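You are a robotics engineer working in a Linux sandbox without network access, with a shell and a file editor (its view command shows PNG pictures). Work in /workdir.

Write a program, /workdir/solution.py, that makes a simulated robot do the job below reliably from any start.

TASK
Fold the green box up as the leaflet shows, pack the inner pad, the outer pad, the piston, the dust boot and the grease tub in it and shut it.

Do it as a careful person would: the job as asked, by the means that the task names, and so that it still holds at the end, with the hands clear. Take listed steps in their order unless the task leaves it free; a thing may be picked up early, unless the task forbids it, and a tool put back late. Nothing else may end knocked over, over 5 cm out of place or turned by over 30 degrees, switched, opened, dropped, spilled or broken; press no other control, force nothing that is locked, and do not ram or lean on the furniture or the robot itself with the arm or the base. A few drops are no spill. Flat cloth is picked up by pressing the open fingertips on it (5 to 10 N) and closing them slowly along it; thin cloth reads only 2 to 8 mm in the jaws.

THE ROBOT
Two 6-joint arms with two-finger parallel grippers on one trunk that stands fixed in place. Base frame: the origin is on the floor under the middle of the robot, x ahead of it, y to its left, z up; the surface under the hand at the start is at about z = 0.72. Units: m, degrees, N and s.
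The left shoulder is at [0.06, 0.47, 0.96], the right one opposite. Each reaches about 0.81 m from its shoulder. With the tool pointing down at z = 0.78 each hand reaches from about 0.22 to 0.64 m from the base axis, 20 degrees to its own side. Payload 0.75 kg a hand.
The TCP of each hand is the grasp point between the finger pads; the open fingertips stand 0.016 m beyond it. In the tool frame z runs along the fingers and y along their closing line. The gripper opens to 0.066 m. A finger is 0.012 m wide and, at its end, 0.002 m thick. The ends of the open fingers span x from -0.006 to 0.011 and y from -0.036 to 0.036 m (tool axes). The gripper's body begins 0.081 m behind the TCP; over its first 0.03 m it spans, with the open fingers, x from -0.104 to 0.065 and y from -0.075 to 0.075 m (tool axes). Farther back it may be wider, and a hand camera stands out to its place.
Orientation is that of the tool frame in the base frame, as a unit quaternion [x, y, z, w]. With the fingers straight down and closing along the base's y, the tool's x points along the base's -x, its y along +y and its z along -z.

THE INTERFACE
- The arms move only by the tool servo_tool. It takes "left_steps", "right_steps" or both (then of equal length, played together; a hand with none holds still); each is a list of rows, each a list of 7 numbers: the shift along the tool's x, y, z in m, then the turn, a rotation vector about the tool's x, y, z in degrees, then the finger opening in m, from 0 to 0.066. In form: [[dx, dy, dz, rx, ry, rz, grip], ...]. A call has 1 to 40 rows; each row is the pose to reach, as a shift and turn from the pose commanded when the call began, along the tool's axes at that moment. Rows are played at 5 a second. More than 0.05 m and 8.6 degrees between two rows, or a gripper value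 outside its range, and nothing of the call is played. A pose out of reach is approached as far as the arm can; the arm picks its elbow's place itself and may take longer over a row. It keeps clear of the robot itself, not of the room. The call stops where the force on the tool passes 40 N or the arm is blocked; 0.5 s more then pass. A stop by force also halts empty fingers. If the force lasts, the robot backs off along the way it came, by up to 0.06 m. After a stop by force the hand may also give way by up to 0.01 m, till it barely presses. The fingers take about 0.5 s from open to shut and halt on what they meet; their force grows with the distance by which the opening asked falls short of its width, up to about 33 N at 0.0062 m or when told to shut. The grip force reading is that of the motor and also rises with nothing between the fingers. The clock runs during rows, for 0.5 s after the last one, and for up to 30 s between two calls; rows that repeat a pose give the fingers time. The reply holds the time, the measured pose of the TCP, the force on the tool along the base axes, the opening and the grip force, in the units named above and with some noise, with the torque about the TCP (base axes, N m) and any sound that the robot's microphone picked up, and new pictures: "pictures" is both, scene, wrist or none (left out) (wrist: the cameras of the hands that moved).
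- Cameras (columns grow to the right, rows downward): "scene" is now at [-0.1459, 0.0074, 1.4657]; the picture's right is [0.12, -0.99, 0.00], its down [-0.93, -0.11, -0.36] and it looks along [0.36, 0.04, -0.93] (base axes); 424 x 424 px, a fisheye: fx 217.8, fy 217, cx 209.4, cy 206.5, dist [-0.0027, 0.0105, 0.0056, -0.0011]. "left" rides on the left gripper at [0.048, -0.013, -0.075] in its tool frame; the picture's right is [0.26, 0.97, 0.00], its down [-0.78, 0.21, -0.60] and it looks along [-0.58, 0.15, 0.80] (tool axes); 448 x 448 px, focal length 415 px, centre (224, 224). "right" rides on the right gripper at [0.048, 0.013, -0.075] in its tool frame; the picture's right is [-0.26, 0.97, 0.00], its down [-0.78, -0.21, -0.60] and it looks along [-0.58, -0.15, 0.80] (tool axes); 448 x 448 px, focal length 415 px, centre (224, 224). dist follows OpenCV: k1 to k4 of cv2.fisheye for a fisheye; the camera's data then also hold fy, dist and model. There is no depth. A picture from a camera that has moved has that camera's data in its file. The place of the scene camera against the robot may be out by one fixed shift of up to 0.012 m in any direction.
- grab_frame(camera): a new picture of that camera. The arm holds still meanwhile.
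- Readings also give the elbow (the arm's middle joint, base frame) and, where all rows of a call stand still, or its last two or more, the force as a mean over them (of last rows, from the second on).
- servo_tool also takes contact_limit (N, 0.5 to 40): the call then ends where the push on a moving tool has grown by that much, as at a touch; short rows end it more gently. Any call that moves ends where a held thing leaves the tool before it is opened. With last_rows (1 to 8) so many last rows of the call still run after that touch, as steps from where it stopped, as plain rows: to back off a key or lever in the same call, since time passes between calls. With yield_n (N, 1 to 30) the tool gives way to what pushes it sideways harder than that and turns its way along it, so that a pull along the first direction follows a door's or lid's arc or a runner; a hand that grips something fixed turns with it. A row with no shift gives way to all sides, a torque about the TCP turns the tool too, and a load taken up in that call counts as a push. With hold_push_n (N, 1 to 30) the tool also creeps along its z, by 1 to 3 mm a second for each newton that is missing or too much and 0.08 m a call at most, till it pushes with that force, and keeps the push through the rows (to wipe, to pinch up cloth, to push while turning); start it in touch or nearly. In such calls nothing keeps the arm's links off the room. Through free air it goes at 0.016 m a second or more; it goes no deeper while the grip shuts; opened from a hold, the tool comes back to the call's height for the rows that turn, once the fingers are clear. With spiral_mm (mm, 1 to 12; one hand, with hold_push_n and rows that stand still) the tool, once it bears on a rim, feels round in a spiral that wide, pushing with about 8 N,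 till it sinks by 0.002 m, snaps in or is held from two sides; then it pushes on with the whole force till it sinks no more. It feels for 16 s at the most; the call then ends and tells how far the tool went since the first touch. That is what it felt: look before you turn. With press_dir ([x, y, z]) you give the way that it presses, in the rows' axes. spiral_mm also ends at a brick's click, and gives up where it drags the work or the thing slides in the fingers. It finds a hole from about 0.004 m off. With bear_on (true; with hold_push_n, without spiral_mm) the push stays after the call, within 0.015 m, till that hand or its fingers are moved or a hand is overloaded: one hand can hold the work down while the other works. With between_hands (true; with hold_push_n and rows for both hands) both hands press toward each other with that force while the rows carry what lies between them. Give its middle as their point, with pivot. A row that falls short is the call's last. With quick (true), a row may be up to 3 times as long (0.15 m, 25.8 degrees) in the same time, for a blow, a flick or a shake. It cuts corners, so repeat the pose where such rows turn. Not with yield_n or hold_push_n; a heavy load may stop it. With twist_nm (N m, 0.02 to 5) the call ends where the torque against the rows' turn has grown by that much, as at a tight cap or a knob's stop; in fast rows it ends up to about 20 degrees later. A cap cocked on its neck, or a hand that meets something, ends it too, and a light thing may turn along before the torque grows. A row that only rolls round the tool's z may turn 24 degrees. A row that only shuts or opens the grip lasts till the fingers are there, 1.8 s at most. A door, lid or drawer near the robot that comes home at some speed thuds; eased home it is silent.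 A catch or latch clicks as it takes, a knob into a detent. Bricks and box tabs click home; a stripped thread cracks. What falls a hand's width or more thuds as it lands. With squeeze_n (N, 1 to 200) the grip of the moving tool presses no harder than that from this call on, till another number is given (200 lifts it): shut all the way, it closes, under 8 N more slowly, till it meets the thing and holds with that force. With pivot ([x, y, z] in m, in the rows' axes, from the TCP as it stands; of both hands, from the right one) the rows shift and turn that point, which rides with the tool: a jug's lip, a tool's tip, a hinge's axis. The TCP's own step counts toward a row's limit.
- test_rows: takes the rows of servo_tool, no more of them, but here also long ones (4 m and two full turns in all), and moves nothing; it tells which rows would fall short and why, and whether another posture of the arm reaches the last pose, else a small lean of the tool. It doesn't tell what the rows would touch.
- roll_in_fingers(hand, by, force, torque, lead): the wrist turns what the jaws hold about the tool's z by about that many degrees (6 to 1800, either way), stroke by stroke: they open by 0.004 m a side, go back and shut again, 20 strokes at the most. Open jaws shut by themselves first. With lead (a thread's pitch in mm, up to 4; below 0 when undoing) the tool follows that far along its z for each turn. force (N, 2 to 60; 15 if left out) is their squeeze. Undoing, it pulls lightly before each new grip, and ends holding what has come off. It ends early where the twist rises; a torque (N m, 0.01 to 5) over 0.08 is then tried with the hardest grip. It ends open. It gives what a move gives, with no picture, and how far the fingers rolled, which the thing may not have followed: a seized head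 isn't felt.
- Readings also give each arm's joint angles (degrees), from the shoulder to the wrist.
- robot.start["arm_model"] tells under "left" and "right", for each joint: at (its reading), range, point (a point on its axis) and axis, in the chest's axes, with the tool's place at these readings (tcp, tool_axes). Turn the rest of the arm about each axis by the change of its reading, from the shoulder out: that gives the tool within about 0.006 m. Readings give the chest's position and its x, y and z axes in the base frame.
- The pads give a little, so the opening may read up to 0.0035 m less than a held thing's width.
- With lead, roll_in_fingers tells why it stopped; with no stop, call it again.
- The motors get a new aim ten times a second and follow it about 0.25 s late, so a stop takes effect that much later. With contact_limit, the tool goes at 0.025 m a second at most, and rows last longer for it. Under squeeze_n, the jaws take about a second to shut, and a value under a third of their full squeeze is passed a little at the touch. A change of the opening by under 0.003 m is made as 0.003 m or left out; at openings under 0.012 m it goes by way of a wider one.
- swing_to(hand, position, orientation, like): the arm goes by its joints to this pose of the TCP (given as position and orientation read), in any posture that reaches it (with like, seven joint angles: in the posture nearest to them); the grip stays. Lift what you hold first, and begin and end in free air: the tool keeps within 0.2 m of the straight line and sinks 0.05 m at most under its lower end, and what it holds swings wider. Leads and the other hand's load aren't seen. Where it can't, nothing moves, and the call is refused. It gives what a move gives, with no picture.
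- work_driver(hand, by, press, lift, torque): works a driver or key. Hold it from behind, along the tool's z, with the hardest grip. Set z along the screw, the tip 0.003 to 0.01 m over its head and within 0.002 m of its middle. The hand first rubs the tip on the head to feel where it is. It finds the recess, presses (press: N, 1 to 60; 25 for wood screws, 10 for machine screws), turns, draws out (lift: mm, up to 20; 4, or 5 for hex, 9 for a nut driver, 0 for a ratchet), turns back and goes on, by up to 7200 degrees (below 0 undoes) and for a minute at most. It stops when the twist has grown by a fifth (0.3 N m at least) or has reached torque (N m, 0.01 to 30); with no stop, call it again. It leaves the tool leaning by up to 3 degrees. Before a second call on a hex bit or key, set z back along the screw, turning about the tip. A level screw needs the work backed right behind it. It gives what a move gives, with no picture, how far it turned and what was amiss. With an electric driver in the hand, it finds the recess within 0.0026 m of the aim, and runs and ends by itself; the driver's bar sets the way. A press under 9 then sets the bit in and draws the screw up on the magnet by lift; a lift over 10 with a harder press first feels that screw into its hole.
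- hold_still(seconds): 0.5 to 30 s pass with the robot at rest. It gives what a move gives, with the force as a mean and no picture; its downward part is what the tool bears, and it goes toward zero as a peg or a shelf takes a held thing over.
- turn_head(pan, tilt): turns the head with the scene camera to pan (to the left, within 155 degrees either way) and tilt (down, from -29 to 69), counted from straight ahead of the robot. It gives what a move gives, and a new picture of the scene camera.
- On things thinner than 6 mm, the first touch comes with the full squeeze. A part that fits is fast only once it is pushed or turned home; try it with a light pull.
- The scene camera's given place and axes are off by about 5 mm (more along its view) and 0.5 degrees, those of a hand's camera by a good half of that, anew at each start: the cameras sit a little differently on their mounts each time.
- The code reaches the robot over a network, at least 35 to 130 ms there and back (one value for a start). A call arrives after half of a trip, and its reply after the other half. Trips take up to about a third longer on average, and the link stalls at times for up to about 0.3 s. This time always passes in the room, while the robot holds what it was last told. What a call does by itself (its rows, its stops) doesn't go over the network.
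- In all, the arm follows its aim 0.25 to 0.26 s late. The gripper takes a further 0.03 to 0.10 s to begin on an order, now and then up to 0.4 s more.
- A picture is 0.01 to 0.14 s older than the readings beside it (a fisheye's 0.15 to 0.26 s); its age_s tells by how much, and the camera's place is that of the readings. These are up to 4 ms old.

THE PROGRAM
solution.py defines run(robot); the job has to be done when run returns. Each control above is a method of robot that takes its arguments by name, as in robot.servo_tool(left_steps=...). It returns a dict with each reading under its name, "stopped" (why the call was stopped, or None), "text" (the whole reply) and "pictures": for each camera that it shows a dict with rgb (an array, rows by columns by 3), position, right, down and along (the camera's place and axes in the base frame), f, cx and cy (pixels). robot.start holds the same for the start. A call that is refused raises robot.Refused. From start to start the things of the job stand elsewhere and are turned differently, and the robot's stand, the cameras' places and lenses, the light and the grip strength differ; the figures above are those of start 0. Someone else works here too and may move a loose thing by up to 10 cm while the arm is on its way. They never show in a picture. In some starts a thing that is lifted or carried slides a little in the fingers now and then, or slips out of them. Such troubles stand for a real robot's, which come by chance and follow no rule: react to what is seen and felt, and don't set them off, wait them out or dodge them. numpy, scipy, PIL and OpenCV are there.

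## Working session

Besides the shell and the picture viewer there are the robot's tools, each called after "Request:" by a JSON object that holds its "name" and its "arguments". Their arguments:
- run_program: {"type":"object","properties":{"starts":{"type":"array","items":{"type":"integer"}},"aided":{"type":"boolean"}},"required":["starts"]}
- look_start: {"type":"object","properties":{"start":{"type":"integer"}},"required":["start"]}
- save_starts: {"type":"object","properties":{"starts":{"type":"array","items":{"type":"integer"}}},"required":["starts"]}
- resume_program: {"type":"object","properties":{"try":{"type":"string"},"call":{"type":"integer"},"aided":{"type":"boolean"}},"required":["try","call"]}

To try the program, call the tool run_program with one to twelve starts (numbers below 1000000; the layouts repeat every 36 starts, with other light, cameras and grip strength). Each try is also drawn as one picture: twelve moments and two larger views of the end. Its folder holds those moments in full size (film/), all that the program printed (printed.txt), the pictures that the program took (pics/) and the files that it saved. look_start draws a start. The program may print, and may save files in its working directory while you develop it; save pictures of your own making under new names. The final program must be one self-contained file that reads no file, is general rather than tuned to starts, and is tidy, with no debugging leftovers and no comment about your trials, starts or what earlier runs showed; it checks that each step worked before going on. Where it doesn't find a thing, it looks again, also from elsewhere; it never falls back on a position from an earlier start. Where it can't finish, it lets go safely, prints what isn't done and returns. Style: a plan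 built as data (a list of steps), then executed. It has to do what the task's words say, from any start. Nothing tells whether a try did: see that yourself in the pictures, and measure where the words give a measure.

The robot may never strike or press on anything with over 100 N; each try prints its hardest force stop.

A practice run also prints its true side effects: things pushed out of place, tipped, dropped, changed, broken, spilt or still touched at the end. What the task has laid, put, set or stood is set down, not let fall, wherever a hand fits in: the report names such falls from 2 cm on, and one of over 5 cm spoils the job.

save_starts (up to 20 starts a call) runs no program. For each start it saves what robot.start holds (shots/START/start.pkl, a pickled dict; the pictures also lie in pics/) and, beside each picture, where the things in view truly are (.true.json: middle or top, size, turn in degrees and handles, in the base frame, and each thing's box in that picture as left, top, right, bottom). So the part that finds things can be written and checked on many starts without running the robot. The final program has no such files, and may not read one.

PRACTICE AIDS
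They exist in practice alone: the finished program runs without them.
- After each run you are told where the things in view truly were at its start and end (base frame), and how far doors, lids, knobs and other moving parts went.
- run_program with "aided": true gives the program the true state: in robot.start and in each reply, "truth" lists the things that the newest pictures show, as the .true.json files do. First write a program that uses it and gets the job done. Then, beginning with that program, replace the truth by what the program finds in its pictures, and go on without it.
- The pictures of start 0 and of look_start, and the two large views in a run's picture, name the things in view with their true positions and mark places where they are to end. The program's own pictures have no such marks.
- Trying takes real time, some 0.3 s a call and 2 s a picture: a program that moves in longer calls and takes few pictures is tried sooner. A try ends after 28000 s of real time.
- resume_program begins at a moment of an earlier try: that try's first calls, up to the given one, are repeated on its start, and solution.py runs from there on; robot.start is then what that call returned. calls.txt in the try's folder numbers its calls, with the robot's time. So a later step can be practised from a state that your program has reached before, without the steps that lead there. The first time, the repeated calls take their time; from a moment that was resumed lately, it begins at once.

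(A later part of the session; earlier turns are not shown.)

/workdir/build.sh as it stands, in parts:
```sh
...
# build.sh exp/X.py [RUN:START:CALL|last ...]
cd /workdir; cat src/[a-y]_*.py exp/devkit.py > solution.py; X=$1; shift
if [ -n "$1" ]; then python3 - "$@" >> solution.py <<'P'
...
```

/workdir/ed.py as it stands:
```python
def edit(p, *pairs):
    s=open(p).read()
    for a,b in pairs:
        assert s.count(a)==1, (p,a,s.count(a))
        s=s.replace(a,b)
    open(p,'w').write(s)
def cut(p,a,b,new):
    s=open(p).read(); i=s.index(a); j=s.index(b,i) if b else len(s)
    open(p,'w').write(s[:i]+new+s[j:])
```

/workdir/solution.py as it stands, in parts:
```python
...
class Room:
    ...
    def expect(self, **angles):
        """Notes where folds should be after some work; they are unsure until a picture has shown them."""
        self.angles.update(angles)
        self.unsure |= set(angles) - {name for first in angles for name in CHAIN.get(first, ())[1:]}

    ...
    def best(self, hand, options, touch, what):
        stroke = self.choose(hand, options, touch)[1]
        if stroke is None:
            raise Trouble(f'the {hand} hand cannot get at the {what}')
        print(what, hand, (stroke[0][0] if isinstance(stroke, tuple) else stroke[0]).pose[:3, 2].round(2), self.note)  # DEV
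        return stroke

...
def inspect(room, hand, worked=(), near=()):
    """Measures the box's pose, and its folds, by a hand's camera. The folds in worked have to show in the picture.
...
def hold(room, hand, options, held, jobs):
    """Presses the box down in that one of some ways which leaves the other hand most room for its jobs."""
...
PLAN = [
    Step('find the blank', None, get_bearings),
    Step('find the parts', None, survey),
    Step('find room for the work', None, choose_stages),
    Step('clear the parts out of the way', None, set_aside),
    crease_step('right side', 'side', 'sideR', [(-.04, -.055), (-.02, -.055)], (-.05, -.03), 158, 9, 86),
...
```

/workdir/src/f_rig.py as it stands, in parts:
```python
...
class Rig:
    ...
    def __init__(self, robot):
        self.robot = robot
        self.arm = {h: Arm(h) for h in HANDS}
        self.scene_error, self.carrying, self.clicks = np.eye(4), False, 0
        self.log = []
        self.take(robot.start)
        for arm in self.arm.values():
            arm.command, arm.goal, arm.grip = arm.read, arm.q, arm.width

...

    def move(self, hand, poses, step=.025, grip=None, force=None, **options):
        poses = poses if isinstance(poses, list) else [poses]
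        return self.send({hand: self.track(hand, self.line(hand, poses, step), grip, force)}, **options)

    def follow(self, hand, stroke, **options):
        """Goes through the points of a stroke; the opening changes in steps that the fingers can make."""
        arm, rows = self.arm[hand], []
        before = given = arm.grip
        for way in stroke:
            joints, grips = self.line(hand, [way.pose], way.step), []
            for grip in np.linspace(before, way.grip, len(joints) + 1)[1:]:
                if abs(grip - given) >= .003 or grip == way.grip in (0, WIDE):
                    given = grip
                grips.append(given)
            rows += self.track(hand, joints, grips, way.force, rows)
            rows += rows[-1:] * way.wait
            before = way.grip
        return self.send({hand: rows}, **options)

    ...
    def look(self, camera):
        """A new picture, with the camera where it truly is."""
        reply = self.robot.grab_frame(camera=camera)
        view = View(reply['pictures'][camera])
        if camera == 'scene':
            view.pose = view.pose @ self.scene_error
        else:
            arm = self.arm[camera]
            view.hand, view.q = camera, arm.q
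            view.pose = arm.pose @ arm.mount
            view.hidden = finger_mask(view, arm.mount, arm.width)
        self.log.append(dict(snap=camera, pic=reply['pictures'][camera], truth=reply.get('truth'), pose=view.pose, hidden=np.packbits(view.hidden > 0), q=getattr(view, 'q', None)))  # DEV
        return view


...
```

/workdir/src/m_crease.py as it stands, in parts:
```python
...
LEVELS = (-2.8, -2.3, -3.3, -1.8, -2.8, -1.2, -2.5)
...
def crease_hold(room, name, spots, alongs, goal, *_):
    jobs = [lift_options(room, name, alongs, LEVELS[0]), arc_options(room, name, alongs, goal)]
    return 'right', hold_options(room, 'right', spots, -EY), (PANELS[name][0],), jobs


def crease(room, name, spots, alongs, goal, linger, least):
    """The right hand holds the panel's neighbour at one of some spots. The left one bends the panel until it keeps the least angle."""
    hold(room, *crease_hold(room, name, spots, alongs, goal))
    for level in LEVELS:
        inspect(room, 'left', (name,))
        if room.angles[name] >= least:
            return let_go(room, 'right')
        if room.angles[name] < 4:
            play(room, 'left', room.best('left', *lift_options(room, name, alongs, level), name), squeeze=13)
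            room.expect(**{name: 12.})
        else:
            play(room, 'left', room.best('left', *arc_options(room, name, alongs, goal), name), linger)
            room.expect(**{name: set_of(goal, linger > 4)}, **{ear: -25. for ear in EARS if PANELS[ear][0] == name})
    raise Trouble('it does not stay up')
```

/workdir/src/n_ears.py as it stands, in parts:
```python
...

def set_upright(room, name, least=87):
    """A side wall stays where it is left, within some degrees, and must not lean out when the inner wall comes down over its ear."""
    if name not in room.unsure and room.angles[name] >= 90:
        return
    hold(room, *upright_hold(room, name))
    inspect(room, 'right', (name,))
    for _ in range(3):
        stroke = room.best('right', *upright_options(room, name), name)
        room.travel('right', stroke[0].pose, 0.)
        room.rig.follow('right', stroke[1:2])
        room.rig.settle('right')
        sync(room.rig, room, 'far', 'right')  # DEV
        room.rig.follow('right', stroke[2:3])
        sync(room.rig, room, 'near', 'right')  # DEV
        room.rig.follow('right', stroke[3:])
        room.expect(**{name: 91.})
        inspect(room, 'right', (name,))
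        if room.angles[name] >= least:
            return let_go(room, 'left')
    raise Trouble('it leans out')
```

```bash
cd /workdir && cat src/q_parts.py
```

```text
# ---------------------------------------------------------------- moving the parts
# A grasp is the tool's pose in the part's axes. The part is set down level, so it leans there as it did when it was picked up.

def grasps(part):
    """The ways to take a part across its width, each with a cost."""
    for yaw in range(0, 360, 15):
        askew = 0 if part.round else abs(wrap(2 * yaw) / 2)
        for lean in (0, 10, -10, 20, -20, 28, -28, 35, -35, 41, -41) if askew < 20 else ():
            for tilt in (0, 6, -6):
                R = turn(EZ, yaw) @ turn(EX, tilt) @ turn(EY, lean)
                height = max(.003, part.height - .017) + .005 * abs(R[2, 0]) + .02 * abs(R[2, 1])
                middle = vec(0, 0, .65 * part.height) - R[:, 2] * (.65 * part.height - height) / R[2, 2]
                grasp = tool_pose(middle, -R[:, 2], R[:, 1])
                slant = np.degrees(np.arccos(-(grasp @ CAMERA['right'])[2, 2]))
                yield abs(lean) / 15 + abs(tilt) / 4 + askew / 5 + max(0, slant - 42) / 12, grasp


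def pick_stroke(part, pose, grasp):
    """From where the camera sees the part between the open fingers, down round it, and up with it."""
    down, opening = pose @ grasp, min(WIDE, 2 * part.half[1] + .018)
    return [Way(down @ frame(p=(.025, 0, -.055)), WIDE), Way(raised(down, .03), opening), Way(down, opening, step=.008), Way(raised(down, .045), 0., step=.015, width=2 * part.half[1])]


def put_stroke(part, pose, grasp, over):
    down, width = pose @ grasp, 2 * part.half[1]
    return [Way(raised(down, height), 0., step=step, width=width + more) for height, step, more in ((over, .025, 0), (.015, .015, 0), (0, .004, .005))]


def choose_move(room, name, places, over, limit=np.inf):
    """The cheapest move of a part under a limit, as (cost, (hand, grasp, goal, over)), or (limit, None).
    places gives for each hand the poses that the part may get, each with a cost; over is the height from which it is set down."""
    part, start, best = PARTS[name], room.parts[name], (limit, None)
    options, others = sorted(grasps(part), key=lambda option: option[0]), {other: pose for other, pose in room.parts.items() if other != name}
    for hand in HANDS:
        room.park(hand)
    for hand in sorted(HANDS, key=lambda hand: np.linalg.norm(SHOULDER[hand] - start[:3, 3])):
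        picks = [(cost + room.choose(hand, [(0, pick_stroke(part, start, grasp))], (name,), room=.008)[0], grasp) for cost, grasp in options if cost < best[0]]
        arm, tried = room.rig.arm[hand], Counter()
        for cost, grasp in sorted(picks, key=lambda pick: pick[0]):
            slant = int(np.degrees(np.arccos(-grasp[2, 2])) / 9)
            tried[slant] += 1
            if cost < best[0] and tried[slant] <= 6:
                room.load[hand] = part.balls(inv(grasp))
                more, stroke = room.choose(hand, [(extra, put_stroke(part, pose, grasp, over)) for extra, pose in places[hand] if cost + extra < best[0]], (name,), room=.01)
                room.parts = others
                if cost + more < best[0] and room.route(hand, arm.joints(raised(start @ grasp, .045)), arm.joints(stroke[0].pose), 2 * part.half[1]):
                    best = (cost + more, (hand, grasp, stroke[-1].pose @ inv(grasp), over))
                room.load[hand], room.parts = NO_LOAD, others | {name: start}
    if best[1]: print(name, best[1][0], 'cost %.2f' % best[0], 'z', (start @ best[1][1])[:3, 2].round(2), start[:2, 3].round(3), '->', best[1][2][:2, 3].round(3), round(yaw_of(best[1][2])))  # DEV
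    return best


def find_again(room, name):
    """Looks for a part that is not where it was, first round that place and then over the whole bench."""
    place = room.parts[name][:2, 3]
    hand = min(HANDS, key=lambda hand: np.linalg.norm(SHOULDER[hand][:2] - place))
    nearby = [(hand, (*(place + share * (SHOULDER[hand][:2] - place)), height), place) for share, height in ((.2, 1.), (.05, 1.06))]
    for hand, eye, target in [*nearby, *OVERVIEW, *FURTHER_VIEWS]:
        view = look_at(room, hand, vec(*eye), vec(*target, TABLE))
        pose, score = PARTS[name].find(view, target, .2) if view else (None, 0)
        if score > SURE:
            room.parts[name] = pose
            return
    raise Trouble(f'the {name} is not in sight')


def matches(pose, score, expected):
    """Whether a sighting will do: a clear one, or a fair one just where the part was expected."""
    return score > .5 or score > .3 and np.linalg.norm((pose - expected)[:2, 3]) < .007


def holds(room, hand, part):
    return room.rig.arm[hand].width > (.4 if part.tone == 'dark' and part.round else .8) * 2 * part.half[1]


def pick(room, hand, name, grasp):
    """Looks at a part from close by, and takes it up."""
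    rig, part, known = room.rig, PARTS[name], room.parts[name]
    room.travel(hand, pick_stroke(part, known, grasp)[0].pose, WIDE)
    pose, score = part.find(rig.look(hand), known[:2, 3], .025, known[2, 3])
    print('look', name, round(score, 2), pose is not None and ((pose - known)[:2, 3] * 1000).round(1))  # DEV
    if not matches(pose, score, known) or not part.round and abs(wrap(2 * (yaw_of(pose) - yaw_of(known)))) > 20:
        raise Trouble(f'the {name} is not where it was')
    if part.round or abs(wrap(yaw_of(pose) - yaw_of(known))) > 90:
        pose = pose @ frame(turn(EZ, yaw_of(known) - yaw_of(pose) if part.round else 180))
    room.parts[name] = pose
    _, near, down, up = pick_stroke(part, pose, grasp)
    rig.follow(hand, [near])
    rig.settle(hand)
    if not rig.follow(hand, [down]):
        raise Trouble(f'the fingers do not get round the {name}')
    rig.settle(hand, .0015, 2)
    rig.follow(hand, [Way(down.pose, 0., wait=6)], squeeze_n=part.squeeze)
    sync(rig, room, 'grip', hand)  # DEV
    if not holds(room, hand, part) or rig.arm[hand].width > 2 * part.half[1] + .004:
        rig.follow(hand, [Way(down.pose, down.grip, wait=3), near], squeeze_n=200)
        raise Trouble(f'the {name} is not between the fingers')
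    rig.carrying, room.load[hand] = True, part.balls(inv(grasp))
    del room.parts[name]
    rig.follow(hand, [up])
    sync(rig, room, 'up', hand)  # DEV


def put(room, hand, name, grasp, goal, over):
    """Carries the part that a hand holds to a pose, sets it down and lets go of it."""
    rig, part, arm = room.rig, PARTS[name], room.rig.arm[hand]
    above, near, down = put_stroke(part, goal, grasp, over)

    def still_held():
        if not holds(room, hand, part):
            raise Trouble(f'the {name} has slipped from the fingers')

    still_held()
    room.travel(hand, above.pose)
    rig.settle(hand, .002, 2)
    still_held()
    rig.follow(hand, [near])
    rig.settle(hand, .0015, 2)
    still_held()
    rig.follow(hand, [Way(down.pose, 0., -3 * EZ, down.step, wait=2)])
    sync(rig, room, 'down', hand)  # DEV
    rig.carrying, room.load[hand], room.parts[name] = False, NO_LOAD, goal
    opening = max(arm.width + .006, 2 * part.half[1] + .005)
    rig.follow(hand, [Way(arm.aim, opening, wait=3), Way(raised(arm.aim, .02), opening, step=.008), Way(above.pose, opening)], squeeze_n=200)


def move_part(room, name, move):
    """Moves a part, and sees where it then lies. A part that is not taken, or is lost, is looked for anew."""
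    if move is None:
        raise Trouble(f'no hand can move the {name}')
    rig, part, origin, (hand, grasp, goal, over) = room.rig, PARTS[name], room.parts[name], move
    try:
        pick(room, hand, name, grasp)
        put(room, hand, name, grasp, goal, over)
    except Trouble:
        if rig.carrying and holds(room, hand, part):
            with suppress(Trouble):
                put(room, hand, name, grasp, origin, over)
        if rig.carrying:
            below = frame(origin[:3, :3], (*(rig.arm[hand].pose @ inv(grasp))[:2, 3], TABLE))
            rig.carrying, room.load[hand], room.parts[name] = False, NO_LOAD, below
        back_off(room, hand)
        find_again(room, name)
        raise
    place = goal[:3, 3]
    view = look_at(room, hand, place + .1 * (SHOULDER[hand] - place) * (1, 1, 0) + EZ * .22, place)
    pose, score = part.find(view, place[:2], .025, place[2]) if view else (None, 0)
    print('put', name, round(score, 2), pose is not None and (((pose - goal)[:2, 3] * 1000).round(1), round(wrap(yaw_of(pose) - yaw_of(goal)))))  # DEV
    if matches(pose, score, goal):
        room.parts[name] = pose
    else:
        with suppress(Trouble):
            find_again(room, name)


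def move_to_bench(room, name, clear, limit=np.inf):
    """The best move of a part to a free place within easy reach. clear maps how far the bench is from what else must stay free."""
    part, bench = PARTS[name], room.bench
    others = bench.distances([PARTS[other].solid(pose) for other, pose in room.parts.items() if other != name])
    free = np.min([clear - .014, others - .004, bench.spare], 0)
    spots, start = bench.places[::2, ::2][free[::2, ::2] > .03], room.parts[name][:3, 3]
    yaws = range(0, 360, 30 if part.round else 15)
    spare = np.array([bench.least(free, spots[:, None] + part.rim(frame(turn(EZ, yaw)))) for yaw in yaws])

    def places(hand):
        reach = np.linalg.norm((spots - SHOULDER[hand])[:, :2], axis=1)
        costs = 2 * np.linalg.norm(spots - start, axis=1) + 15 * np.maximum(0, reach - .53) + 50 * np.maximum(0, .028 - spare)
        costs[spare < .016] = np.inf
        return [(costs[j, k], frame(turn(EZ, yaws[j]), spots[k])) for j in range(len(yaws)) for k in np.argsort(costs[j])[:150:5]]

    return choose_move(room, name, {hand: places(hand) for hand in HANDS}, .045, limit)[1]


def remoteness(place):
    return min(np.linalg.norm((place - SHOULDER[hand])[:2]) for hand in HANDS)


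def rake_stroke(part, pose, toward, length, lean, side):
    """Both fingertips come down behind a part, and draw it along the bench."""
    across = np.cross(EZ, toward)
    behind = pose[:3, 3] - toward * ((part.rim(pose)[:, :2] - pose[:2, 3]) @ -toward[:2] + .012).max() + EZ * part.height

    def at(along, height, step=.025):
        return Way(tool_pose(behind + toward * along + EZ * height, turn(across, lean) @ -EZ, side * across), .9 * part.half[0], step=step)

    return [at(.04, .06), at(0, .012), at(0, -.004, .005), at(.012, -.007, .005), at(length, -.007, .012), at(length - .006, 0, .005), at(length, .06)]


def choose_rake(room, name):
    """The best way to draw a part toward a shoulder, as (hand, stroke, the poses that it goes through, the parts that lie in that lane)."""
    part, start, best = PARTS[name], room.parts[name], (np.inf, None)
    free = np.minimum(room.bench.spare, room.bench.distances(room.panels()))
    for hand in HANDS:
        room.park(hand)
    for hand, swerve, length in product(HANDS, range(-45, 46, 15), (.11, .08, .05)):
        way = (SHOULDER[hand] - start[:3, 3]) * (1, 1, 0)
        toward = turn(EZ, swerve) @ unit(way)
        lane = [frame(p=toward * along) @ start for along in np.linspace(.01, length, 8)]
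        rim = np.vstack([part.rim(pose) for pose in lane])
        blocking = [other for other, pose in room.parts.items() if other != name and distances(rim, [PARTS[other].solid(pose)]).min() < .014]
        cost = 40 * max(0, remoteness(lane[-1][:3, 3]) - .57) + 2 * len(blocking) + abs(swerve) / 60
        if cost < best[0] and room.bench.least(free, rim) > .008:
            options = [(cost + lean / 30, rake_stroke(part, start, toward, length, lean, side)) for lean in (26, 34, 41, 47) for side in (1, -1)]
            cost, stroke = room.choose(hand, options, (name, *blocking), room=.008)
            best = min(best, (cost, (hand, stroke, lane, blocking)), key=lambda pair: pair[0])
    if best[1] is None:
        raise Trouble(f'no hand can reach the {name}')
    print('rake', name, best[1][0], 'cost %.2f' % best[0], 'z', best[1][1][0].pose[:3, 2].round(2), start[:2, 3].round(3), '->', best[1][2][-1][:2, 3].round(3), best[1][3])  # DEV
    return best[1]


def draw_nearer(room, name, clear):
    """Rakes in a part that lies too far off to be gripped. Other parts in its lane are moved first."""
    for _ in PARTS:
        hand, stroke, lane, blocking = choose_rake(room, name)
        if not blocking:
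            break
        clear = np.minimum(clear, room.bench.distances([PARTS[name].solid(pose) for pose in lane]))
        move_part(room, blocking[0], move_to_bench(room, blocking[0], clear))
    room.travel(hand, stroke[0].pose, stroke[0].grip)
    room.rig.follow(hand, stroke[1:2])
    room.rig.settle(hand, .002)
    room.rig.follow(hand, stroke[2:])
    back_off(room, hand)
    room.parts[name] = lane[-1]
    find_again(room, name)
    print('raked to', room.parts[name][:2, 3].round(3), round(yaw_of(room.parts[name])))  # DEV


def set_aside(room):
    """Moves the parts that lie in the way of the folding to free places, the nearest first."""
    for _ in range(3 * len(PARTS)):
        names = [name for name, pose in room.parts.items() if room.bench.least(room.work_area, PARTS[name].rim(pose)) < .022]
        if not names:
            return
        name = min(names, key=lambda name: remoteness(room.parts[name][:3, 3]))
        move = move_to_bench(room, name, room.work_area)
        if move is None and remoteness(room.parts[name][:3, 3]) > .59:
            draw_nearer(room, name, room.work_area)
        else:
            move_part(room, name, move)
    raise Trouble('they are still in the way')


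def in_tray(room, name):
    x, y, z = apply(inv(room.box), PARTS[name].balls(room.parts[name])[:, :3]).T
    return np.abs(x).max() < .087 and -.054 < y.min() and y.max() < .064


def pack(room, name, slot):
    """Sets a part down in the tray, at about a place of its floor. A part that lies awkwardly far is first brought nearer."""
    if in_tray(room, name):
        return
    confirm(room)
    places = dict.fromkeys(HANDS, [
        (np.hypot(dx, dy) * 150, room.box @ frame(turn(EZ, yaw), (slot[0] + dx, slot[1] + dy, CARD)))
        for dx in (0, -.004, .004, -.008, .008) for dy in (0, -.004, .004, -.008, .008) for yaw in range(0, 360, 15 if PARTS[name].round else 180)])
    cost, move = choose_move(room, name, places, .065)
    for _ in range(3):
        if move and (cost < 4.5 or remoteness(room.parts[name][:3, 3]) < .575):
            break
        clear = room.bench.distances(room.panels()) - .02
        nearer = move_to_bench(room, name, clear, cost - 1.2)
        if nearer:
            move_part(room, name, nearer)
        elif move is None:
            draw_nearer(room, name, clear)
        else:
            break
        cost, move = choose_move(room, name, places, .065)
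    move_part(room, name, move)
    if not in_tray(room, name):
        raise Trouble(f'the {name} does not lie clear of the walls')
```

```bash
cd /workdir && cat dev.py | head -50; ls runs/073_start15/pics | head -8; ls runs/073_start15/pics | wc -l; sed -n 1,12p runs/073_start15/calls.txt; cat dry.sh; cat sumry.sh; cat /tmp/p1.py
```

```text
import glob,os,sys,pickle,json
_here=os.path.dirname(os.path.abspath(__file__))
for _f in sorted(glob.glob(_here+'/src/[a-y]_*.py')): exec(compile(open(_f).read(),_f,'exec'))
np.set_printoptions(precision=3,suppress=True,linewidth=170)
exec(open(_here+'/exp/devkit.py').read())
def load(run,start="*"): return pickle.load(open(sorted(glob.glob(f"{_here}/runs/{int(run):03d}_start{start}"))[0]+"/log.pkl","rb"))
def sheet(ims,cols,path='v/a.png',scale=1.):
    ims=[cv2.resize(i,None,fx=scale,fy=scale,interpolation=cv2.INTER_CUBIC if scale>1 else cv2.INTER_AREA) for i in ims]
    H=max(i.shape[0] for i in ims); W=max(i.shape[1] for i in ims); rows=-(-len(ims)//cols)
    g=np.zeros((H*rows,W*cols,3),np.uint8)
    for k,i in enumerate(ims): g[k//cols*H:k//cols*H+i.shape[0],k%cols*W:k%cols*W+i.shape[1]]=i
    cv2.imwrite(path,g[...,::-1])
def gam(i,g=.6): return (255*(i/255.)**g).astype(np.uint8)
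def draw(view,C,B,angles={},scale=1):
    im=cv2.resize(gam(np.clip(view.rgb,0,255),.75),None,fx=scale,fy=scale,interpolation=cv2.INTER_CUBIC)
    panel,P,uv,n=visible_rim(view,inv(C)@B,panel_frames(angles))
    for (u,v) in (uv+.5)*scale-.5: cv2.circle(im,(int(round(u)),int(round(v))),1,(255,0,255),-1)
    return im
def view_of(e):
    v=View(e['pic'],e['pose']); v.hidden=np.unpackbits(e['hidden'])[:v.light.size].reshape(v.light.shape).astype(np.float32); v.hand=e['snap']; v.q=e['q']; return v
def arm_of(e,h):
    a=Arm(h); vars(a).update(e['arms'][h]); return a
def box_of(e):
    s=pickle.loads(e['state']); return s['box'] if isinstance(s,dict) else s
def tips(run,h,lo=0,hi=999):
    for e in load(run):
        if 'reply' in e and lo<=e['n']<=hi and e['state'] and box_of(e) is not None:
            a=arm_of(e,h); B=box_of(e); T=inv(B)@a.pose
            print(e['n'],*[(apply(T,TIP+EY*s*a.width/2)*1000).round(1) for s in (-1,1)],'z',T[:3,2].round(2),'F',(B[:3,:3].T@a.force).round(),'g',e['reply'][h+'_grasp_force'],'w',round(a.width*1000,1),'ask',round(a.grip*1000,1))
def dry(run,start,n=9999):
    A=load(run,start); e=[e for e in A if 'reply' in e and e['n']<=n][-1]
    rig=Rig.__new__(Rig); rig.arm={h:arm_of(e,h) for h in HANDS}; rig.log=[]; rig.carrying=False; rig.clicks=e.get('clicks',0); rig.reply=e['reply']; rig.rows=0; rig.trace=[]; rig.scene_error=e['scene_error']
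    def send(tracks,**o):
        rig.rows+=max(map(len,tracks.values()))+3
        for h,t in tracks.items():
            a=rig.arm[h]; a.command,a.grip=t[-1]; a.q=a.goal; a.width=a.grip
        return True
    rig.send=send; rig.look=lambda c:None; rig.wait=lambda s:setattr(rig,"rows",rig.rows+5*s); room=Room(rig); vars(room).update(pickle.loads(e['state'])); room.bench=unpack_bench(A[-1]['bench'])
    return rig,room
def sync(*a): pass
_base={}
def fresh(box,angles,src=(65,0),parts=False):
    if src not in _base: _base[src]=dry(*src)
    rig,room=_base[src]; room.box=frame(turn(EZ,box[2]),(box[0],box[1],TABLE)); room.angles=dict(angles)
    if not parts: room.parts={}
    for h,a in rig.arm.items(): a.q=a.goal=a.joints(PARK[h]); a.command=PARK[h]; a.grip=a.width=0.
    return rig,room
def trial(box,angles,f,src=(65,0)):
    import io,contextlib,re
    rig,room=fresh(box,angles,src); o=io.StringIO()
000_left.json
000_left.png
000_right.json
000_right.png
000_scene.json
000_scene.png
003_scene.json
003_scene.png
232
1 1.6 s swing_to
2 3.1 s swing_to
3 4.4 s turn_head
4 8.3 s servo_tool
5 9.4 s servo_tool
6 9.5 s grab_frame
7 13.5 s servo_tool
8 15.0 s servo_tool
9 15.1 s grab_frame
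10 18.9 s servo_tool
11 20.0 s servo_tool
12 20.1 s grab_frame
#!/bin/bash
# dry.sh RUN:START ... : dry runs, two at a time
cd /workdir; printf '%s\n' "$@" | OMP_NUM_THREADS=1 xargs -P2 -I{} sh -c 'a={}; python3 -u tools_d1.py ${a%:*} ${a#*:} > /tmp/dry_${a#*:}.txt 2>&1'
for a in "$@"; do echo "## $a"; grep -v "^== \|^slide\|^pair\| slack \|inspect" /tmp/dry_${a#*:}.txt | cut -c1-130; done
#!/bin/bash
# sumry.sh RUN : troubles and progress of each start
for d in runs/$(printf %03d $1)_start*; do echo "# $d: $(grep '^==' $d/out.txt | tail -1)"; grep -v '^==\|^[0-9]\|^head\|^slide\|^pair\|^parts\|^calib\|^look\|^put\|^stage\| cost [0-9]\|left the tool' $d/out.txt | cut -c1-${2:-110} | sed 's/(the readings.*//' | uniq -c; done
import sys; sys.path.insert(0,'/workdir')
from dev import *
def pics(run,s,lo,hi,cams=('left','right')):
    n=0; out=[]
    for e in load(run,s):
        if 'reply' in e: n=e['n']
        if 'snap' in e and lo<=n<=hi and e['snap'] in cams:
            im=gam(np.array(e['pic']['rgb']),.75).copy(); cv2.putText(im,f'{s}:{n}',(5,20),0,.6,(255,255,0),2); out.append(im)
    return out
if __name__=='__main__':
    ims=[]
    for a in sys.argv[1:]:
        r,s,lo,hi,*c=a.split(':'); ims+=pics(r,s,int(lo),int(hi),c or ('left','right'))
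    sheet(ims,min(4,len(ims)),scale=.8 if len(ims)>4 else 1)
```

```bash
cd /workdir && cat src/f_map.py | head -70; grep -n "#\|\"\"\"" src/[b-e]_*.py | cut -c1-200
```

```text
# ---------------------------------------------------------------- a map of the bench
# Where a ray ends on bare bench, nothing stands in its way. What no such ray has passed through is taken as solid,
# up to a height not much over its width. A slender thing may have a brim, so it is widened.

def block(pose, low, high, radius=0.):
    """A solid between two corners, in the axes of a pose; its edges along z are rounded with a radius."""
    low, high = np.asarray(low, float), np.asarray(high, float)
    return inv(pose @ frame(p=(low + high) / 2)), (high - low) / 2 - (radius, radius, 0), radius


def distances(points, solids):
    """How far each point lies outside of the nearest solid."""
    if not solids:
        return np.full(len(points), 1.)

    def joined(a, b):
        return np.hypot(np.maximum(a, 0), np.maximum(b, 0)) + np.minimum(np.maximum(a, b), 0)

    if len(points) * len(solids) > 3e5 and len(solids) > 1:
        return np.minimum(distances(points, solids[::2]), distances(points, solids[1::2]))
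    T, half, radius = (np.array(column) for column in zip(*solids))
    x, y, z = np.moveaxis(np.abs(points @ T[:, :3, :3].transpose(0, 2, 1) + T[:, None, :3, 3]) - half[:, None], 2, 0)
    return joined(joined(x, y) - radius[:, None], z).min(0)


DECK = block(np.eye(4), (-.5, -.8, TABLE + .02), (.183, .8, .836))
BENCH = block(np.eye(4), (0, -1, 0), (1.2, 1, TABLE))


def blank_solids(pose):
    return [block(pose, (*outline.min(0), 0), (*outline.max(0), CARD)) for _, _, _, outline in PANELS.values()]


class Bench:
    """The bench's extent, the bare places on it, and the heights of what stands on it apart from the job's own things."""
    CORNER, CELL, SHAPE = vec(.1, -.8, TABLE), .006, (130, 260, 50)

    def __init__(self, views, own):
        self.places = self.CORNER + self.CELL * np.moveaxis(np.indices((*self.SHAPE[:2], 1)), 0, -1)[:, :, 0]
        masks = [self.bare_pixels(view, own) for view in views]

        def shows(view, mask, points):
            P = apply(inv(view.pose), points)
            uv = view.pixels(P)
            return view.inside(uv, 0) & (P[..., 2] > .03) & (sample(mask.astype(np.float32), uv) > .9)

        def opened(mask, size):
            return cv2.morphologyEx(mask.astype(np.uint8), cv2.MORPH_OPEN, np.ones((size, size)))

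        bare, seen = (np.any([shows(view, pair[k], self.places) for view, pair in zip(views, masks)], 0) for k in (0, 1))
        patches = ndimage.label(opened(bare, 6))[0]
        largest = (patches == np.bincount(patches.ravel())[1:].argmax() + 1).astype(np.uint8)
        self.top = cv2.fillConvexPoly(np.zeros_like(largest), cv2.convexHull(cv2.findNonZero(largest)), 1) > 0
        self.bare = self.top & (bare | (self.distances(own) < .008))
        standing = opened(seen & ndimage.binary_erosion(self.top, iterations=3, border_value=1) & ~self.bare, 2) > 0
        columns = self.places[standing][:, None] + np.outer(np.arange(self.SHAPE[2]), EZ * self.CELL)
        solid = np.zeros(self.SHAPE, bool)
        solid[standing] = ~np.any([shows(view, pair[0] | (tones(view)['blue'] > .5), columns) for view, pair in zip(views, masks)], 0)
        solid[standing, :2] = True
        solid = ndimage.binary_propagation(solid & (np.arange(self.SHAPE[2]) == 0), mask=solid)
        things, count = ndimage.label(standing)
        widths = 2 * ndimage.maximum(ndimage.distance_transform_edt(standing), things, np.arange(count + 1))
        solid &= np.arange(self.SHAPE[2]) < (1.3 * widths + 3)[things][:, :, None]
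        heights = np.logical_or.accumulate(solid[:, :, ::-1], 2).sum(2)
        slender = np.where((widths[things] < 6.5) & (heights > 3), heights, 0)
        heights = np.maximum(heights, ndimage.grey_dilation(slender, footprint=np.hypot(*np.indices((7, 7)) - 3) < 3.2))
        solid = np.arange(self.SHAPE[2]) < heights[:, :, None]
        self.heights, self.bare = heights * self.CELL, self.bare & (heights == 0)
        self.field = (ndimage.distance_transform_edt(~solid) - .5) * self.CELL
        self.inland = ndimage.distance_transform_edt(self.top) * self.CELL
src/b_kin.py:1:# ---------------------------------------------------------------- the arms' geometry
src/b_kin.py:11:    """The tool's pose, and a point and the axis of each joint, at the joint angles q (degrees)."""
src/b_kin.py:25:    """Shift and turn of the TCP for each radian of each joint."""
src/b_kin.py:31:    """The joint angles that give the tool pose T (elbow up), or None if the wrist cannot get there."""
src/b_kin.py:48:    """How many degrees the joints have left to their limits; a nearly straight elbow or wrist counts as a limit."""
src/c_model.py:1:# ---------------------------------------------------------------- the box's geometry
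src/c_model.py:2:# Box axes: origin under the middle of the floor, X along the front wall, Y toward the lid, Z up.
src/c_model.py:12:    """name: (parent, hinge point, hinge axis, outline), all in the flat blank, from millimetres."""
src/c_model.py:40:    """Where each panel's flat coordinates go in box axes, at these fold angles (degrees)."""
src/d_see.py:1:# ---------------------------------------------------------------- pictures
src/d_see.py:4:    """One picture with its camera."""
src/d_see.py:19:        """Where points, given in camera axes, lie in the picture."""
src/d_see.py:27:        """The directions, in camera axes, of these pixels."""
src/d_see.py:42:        """Where the pixels' rays meet a level plane."""
src/d_see.py:51:    """An image's values at pixels given in an array of any shape."""
src/d_see.py:60:    """Points along an outline, with the outward direction at each."""
src/d_see.py:71:    """A panel as a mask of two cells a millimetre, and the corner where it begins."""
src/d_see.py:104:    """For each ray the first panel that it meets (-1 for none), and whether it meets a face of it and not a cut edge;
src/d_see.py:105:    to_camera holds each panel's frame."""
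src/d_see.py:122:    """The rim points at which the camera should see the green end: their panels, their places in camera axes,
src/d_see.py:123:    their pixels, and the directions in the picture away from the green."""
src/d_see.py:143:    """How far along each normal the green ends, and whether such an edge was found."""
src/e_fit.py:1:# ---------------------------------------------------------------- the fingers in their own camera
src/e_fit.py:10:    """The small motion with shift x[:3] and rotation vector x[3:]."""
src/e_fit.py:28:    """Where the camera sits on the hand, from the outline of the open fingers in its pictures."""
src/e_fit.py:58:    """A least squares step that discounts outliers; the prior pulls toward the step pull. Also gives the weighted normal matrix."""
src/e_fit.py:67:# ---------------------------------------------------------------- fitting the box to pictures
src/e_fit.py:70:    """The rim points that a camera should see: their panels, pixels and normals, and how each moves along its normal
src/e_fit.py:71:    with the box's pose, with the loose folds and with the camera's pose."""
src/e_fit.py:84:    """How firmly the box's pose, the loose folds and the camera's pose are known beforehand."""
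src/e_fit.py:91:    """The box's pose, its loose folds (each given with its spread) and a small correction of the camera, fitted to the edges
src/e_fit.py:92:    in a picture. What the folds in but carry is left out."""
src/e_fit.py:113:    """The angle of a fold at which the rim of what it carries fits a picture best."""
src/e_fit.py:122:    """The box's pose as one picture has it, by a search over places and turns, and how well it matches."""
src/e_parts.py:1:# ---------------------------------------------------------------- finding the parts
src/e_parts.py:2:# A part is an upright solid of one tone. Its pose is the one at which that tone ends just where its outline should be seen.
src/e_parts.py:9:    """For each pixel, from 0 to 1, how far it has each of the tones that tell the things on the bench apart."""
src/e_parts.py:29:    """A loose part. Its layers of the one tone are each an outline, a hole and two depths under its top, in millimetres."""
src/e_parts.py:43:        """Balls that fill the part's rim, each as its middle and its radius."""
src/e_parts.py:49:        """A mask of the part as it shows in the plane of its top, from a camera that lies this far to the side for each unit of height."""
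src/e_parts.py:58:        """The few places and turns at which a rough pattern of the part fits a picture best."""
src/e_parts.py:76:        """Shifts and turns a pose (x, y, yaw) until the tone ends most sharply at the part's outline. Gives it with that sharpness."""
src/e_parts.py:95:        """The part's pose within reach of a place, and how well it matches (0 to 1)."""
```

```bash
cd /workdir && python3 - <<'E'
from ed import *
edit('src/m_crease.py',
('''The left one bends the panel until it keeps the least angle."""
    hold(room, *crease_hold(room, name, spots, alongs, goal))
    for level in LEVELS:
        inspect(room, 'left', (name,))
        if room.angles[name] >= least:
''','''The left one bends the panel until it keeps the least angle,
    and a second time if it only just does."""
    hold(room, *crease_hold(room, name, spots, alongs, goal))
    arcs = 0
    for level in LEVELS:
        inspect(room, 'left', (name,))
        if room.angles[name] >= least + (4 if arcs < 2 else 0):
'''),
('''name), linger)
            room.expect(''','''name), linger)
            arcs += 1
            room.expect('''))
edit('src/n_ears.py',
('def set_upright(room, name, least=87):','def set_upright(room, name):'),
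('''    for _ in range(3):
        stroke = room.best('right', *upright_options''','''    for least in (87, 86, 84):
        stroke = room.best('right', *upright_options'''))
cut('src/f_rig.py','    def move(self, hand, poses','    def follow(self','')
edit('src/f_rig.py',('        self.log = []\n','        self.log = []  # DEV\n'),
("pic=reply['pictures'][camera], truth","pic={k: v for k, v in reply['pictures'][camera].items() if k != 'rgb'}, call=self.robot.n, truth"))
edit('dev.py',('''def load(run,start="*"): return pickle.load(open(sorted(glob.glob(f"{_here}/runs/{int(run):03d}_start{start}"))[0]+"/log.pkl","rb"))''',
'''class _Pic(dict):
    def __missing__(s,k):
        if k!='rgb': raise KeyError(k)
        return cv2.imread(s['file'])[...,::-1].copy()
def load(run,start="*"):
    d=sorted(glob.glob(f"{_here}/runs/{int(run):03d}_start{start}"))[0]; A=pickle.load(open(d+"/log.pkl","rb"))
    for e in A:
        if 'snap' in e and 'rgb' not in e['pic']: e['pic']=_Pic(e['pic'],file=f"{d}/pics/{e['call']:03d}_{e['snap']}.png")
    return A'''))
E
cat > final.py <<'E'
"""Builds the final solution.py from src."""
import glob, re, ast, builtins
HEAD = '''"""Folds the green box up from its flat blank, packs the five parts in it and shuts it.

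The robot finds the blank and calibrates both arms on it, finds the parts and maps the bench. Then it works through PLAN:
one hand holds the card down while the other folds it, and every fold and every part is checked in a new picture.
"""
'''
text = ''
for f in sorted(glob.glob('src/[a-z]_*.py')):
    body = ''.join(l for l in open(f) if '# DEV' not in l).strip('\n')
    text += body + '\n\n\n'
text = HEAD + re.sub(r'\n{4,}', '\n\n\n', text).rstrip('\n') + '\n'
open('solution.py', 'w').write(text)
tree = ast.parse(text)
used = [n.id for n in ast.walk(tree) if isinstance(n, ast.Name) and isinstance(n.ctx, ast.Load)] + [n.attr for n in ast.walk(tree) if isinstance(n, ast.Attribute) and isinstance(n.ctx, ast.Load)]
defined = {n.name for n in ast.walk(tree) if isinstance(n, (ast.FunctionDef, ast.ClassDef))} | {n.id for n in ast.walk(tree) if isinstance(n, ast.Name) and isinstance(n.ctx, ast.Store)}
attrs = {n.attr for n in ast.walk(tree) if isinstance(n, ast.Attribute) and isinstance(n.ctx, ast.Store)}
args = {n.arg for n in ast.walk(tree) if isinstance(n, ast.arg)} | {a.asname or a.name for n in ast.walk(tree) if isinstance(n, (ast.Import, ast.ImportFrom)) for a in n.names} | {n.name for n in ast.walk(tree) if isinstance(n, ast.ExceptHandler)}
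print('unused', sorted((defined | attrs | args) - set(used) - {'_', 'run', '__init__', None}))
print('undefined', sorted({n.id for n in ast.walk(tree) if isinstance(n, ast.Name)} - defined - args - set(dir(builtins))))
for fn in ast.walk(tree):
    if isinstance(fn, ast.FunctionDef):
        loads = {n.id for n in ast.walk(fn) if isinstance(n, ast.Name) and isinstance(n.ctx, ast.Load)}
        stores = {n.id for n in ast.walk(fn) if isinstance(n, ast.Name) and isinstance(n.ctx, ast.Store)} | {a.arg for a in fn.args.args}
        if stores - loads - {'_', 'self'}: print(' in', fn.name, sorted(stores - loads - {'_', 'self'}))
print(len(text.split('\n')), 'lines; longest', max(map(len, text.split('\n'))))
E
python3 final.py && python3 -c "import solution" && grep -n "print(\|open(\|pickle" solution.py
```

```text
unused ['FLAP_EDGE', 'MIRROR']
undefined []
 in hold ['cost']
 in in_tray ['z']
 in bare_pixels ['count']
2569 lines; longest 237
2552:            print(f'{PLAN[number].what}: {trouble}')
2566:        print('Not done:', '; '.join(step.what for step in PLAN[done:]) + '.')
2568:        print('The box is folded, packed and shut.')
```

```bash
cd /workdir && grep -n "MIRROR" src/*.py; grep -n -A22 "def bare_pixels" src/f_map.py; awk 'length>175{print FILENAME": "FNR": "length}' src/*.py | xargs -I{} echo {} | head -40; awk 'length>160' solution.py | wc -l;  awk 'length>140' solution.py | wc -l; awk 'length>120' solution.py | wc -l; awk 'length>175' solution.py
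```

```text
src/b_kin.py:7:MIRROR = np.diag([1., -1., 1.])
74:    def bare_pixels(view, own):
75-        """Which pixels show bare bench, a long strip of tape or the flat blank, and which show the bench's level at all and not the robot."""
76-        uv = np.moveaxis(np.indices(view.light.shape[::-1], np.float32), 0, -1).transpose(1, 0, 2)
77-        known = (view.hidden < .5) & (np.maximum(*(-view.onto(uv, z)[..., 0] for z in (.836, .8))) < -.19)
78-        wood = tones(view)['wood'] > .5
79-        count, strips = cv2.connectedComponents((tones(view)['yellow'] >= .5).astype(np.uint8))
80-        for k in np.flatnonzero(np.bincount(strips.ravel())[1:] > 30) + 1:
81-            sides = cv2.minAreaRect(view.onto(uv[strips == k], TABLE)[:, :2].astype(np.float32))[1]
82-            wood[strips == k] = max(sides) > 2.5 * min(sides)
83-        green = view.share > .15
84-        wood[green] = distances(view.onto(uv[green], TABLE), own) < .008
85-        size = 3 if view.dist is not None else 7
86-        return cv2.morphologyEx((wood & known).astype(np.uint8), cv2.MORPH_OPEN, np.ones((size, size))) > 0, known
87-
88-    def distances(self, solids):
89-        """A map of how far each place is from some solids."""
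90-        return distances(self.places.reshape(-1, 3), solids).reshape(self.SHAPE[:2])
91-
92-    def least(self, field, points):
93-        """The least value of a map under a row of points."""
94-        return sample(field.astype(np.float32), (points - self.CORNER)[..., 1::-1] / self.CELL).min(-1)
95-
96-    def clearance(self, points):
src/e_parts.py: 16: 237
src/f_rig.py: 90: 261
src/f_rig.py: 233: 247
src/q_parts.py: 21: 184
src/q_parts.py: 49: 196
src/q_parts.py: 208: 179
10
57
183
                      'dark': np.maximum(ramp(np.abs(warm + yellow), .5, .3) * ramp(np.abs(warm), .3, .2) * ramp(view.light, 150, 110), ramp(view.light / (cv2.dilate(view.light, np.ones((5, 5))) + 1), .7, .5) * ramp(view.light, 80, 50)),
    return [Way(down @ frame(p=(.025, 0, -.055)), WIDE), Way(raised(down, .03), opening), Way(down, opening, step=.008), Way(raised(down, .045), 0., step=.015, width=2 * part.half[1])]
```

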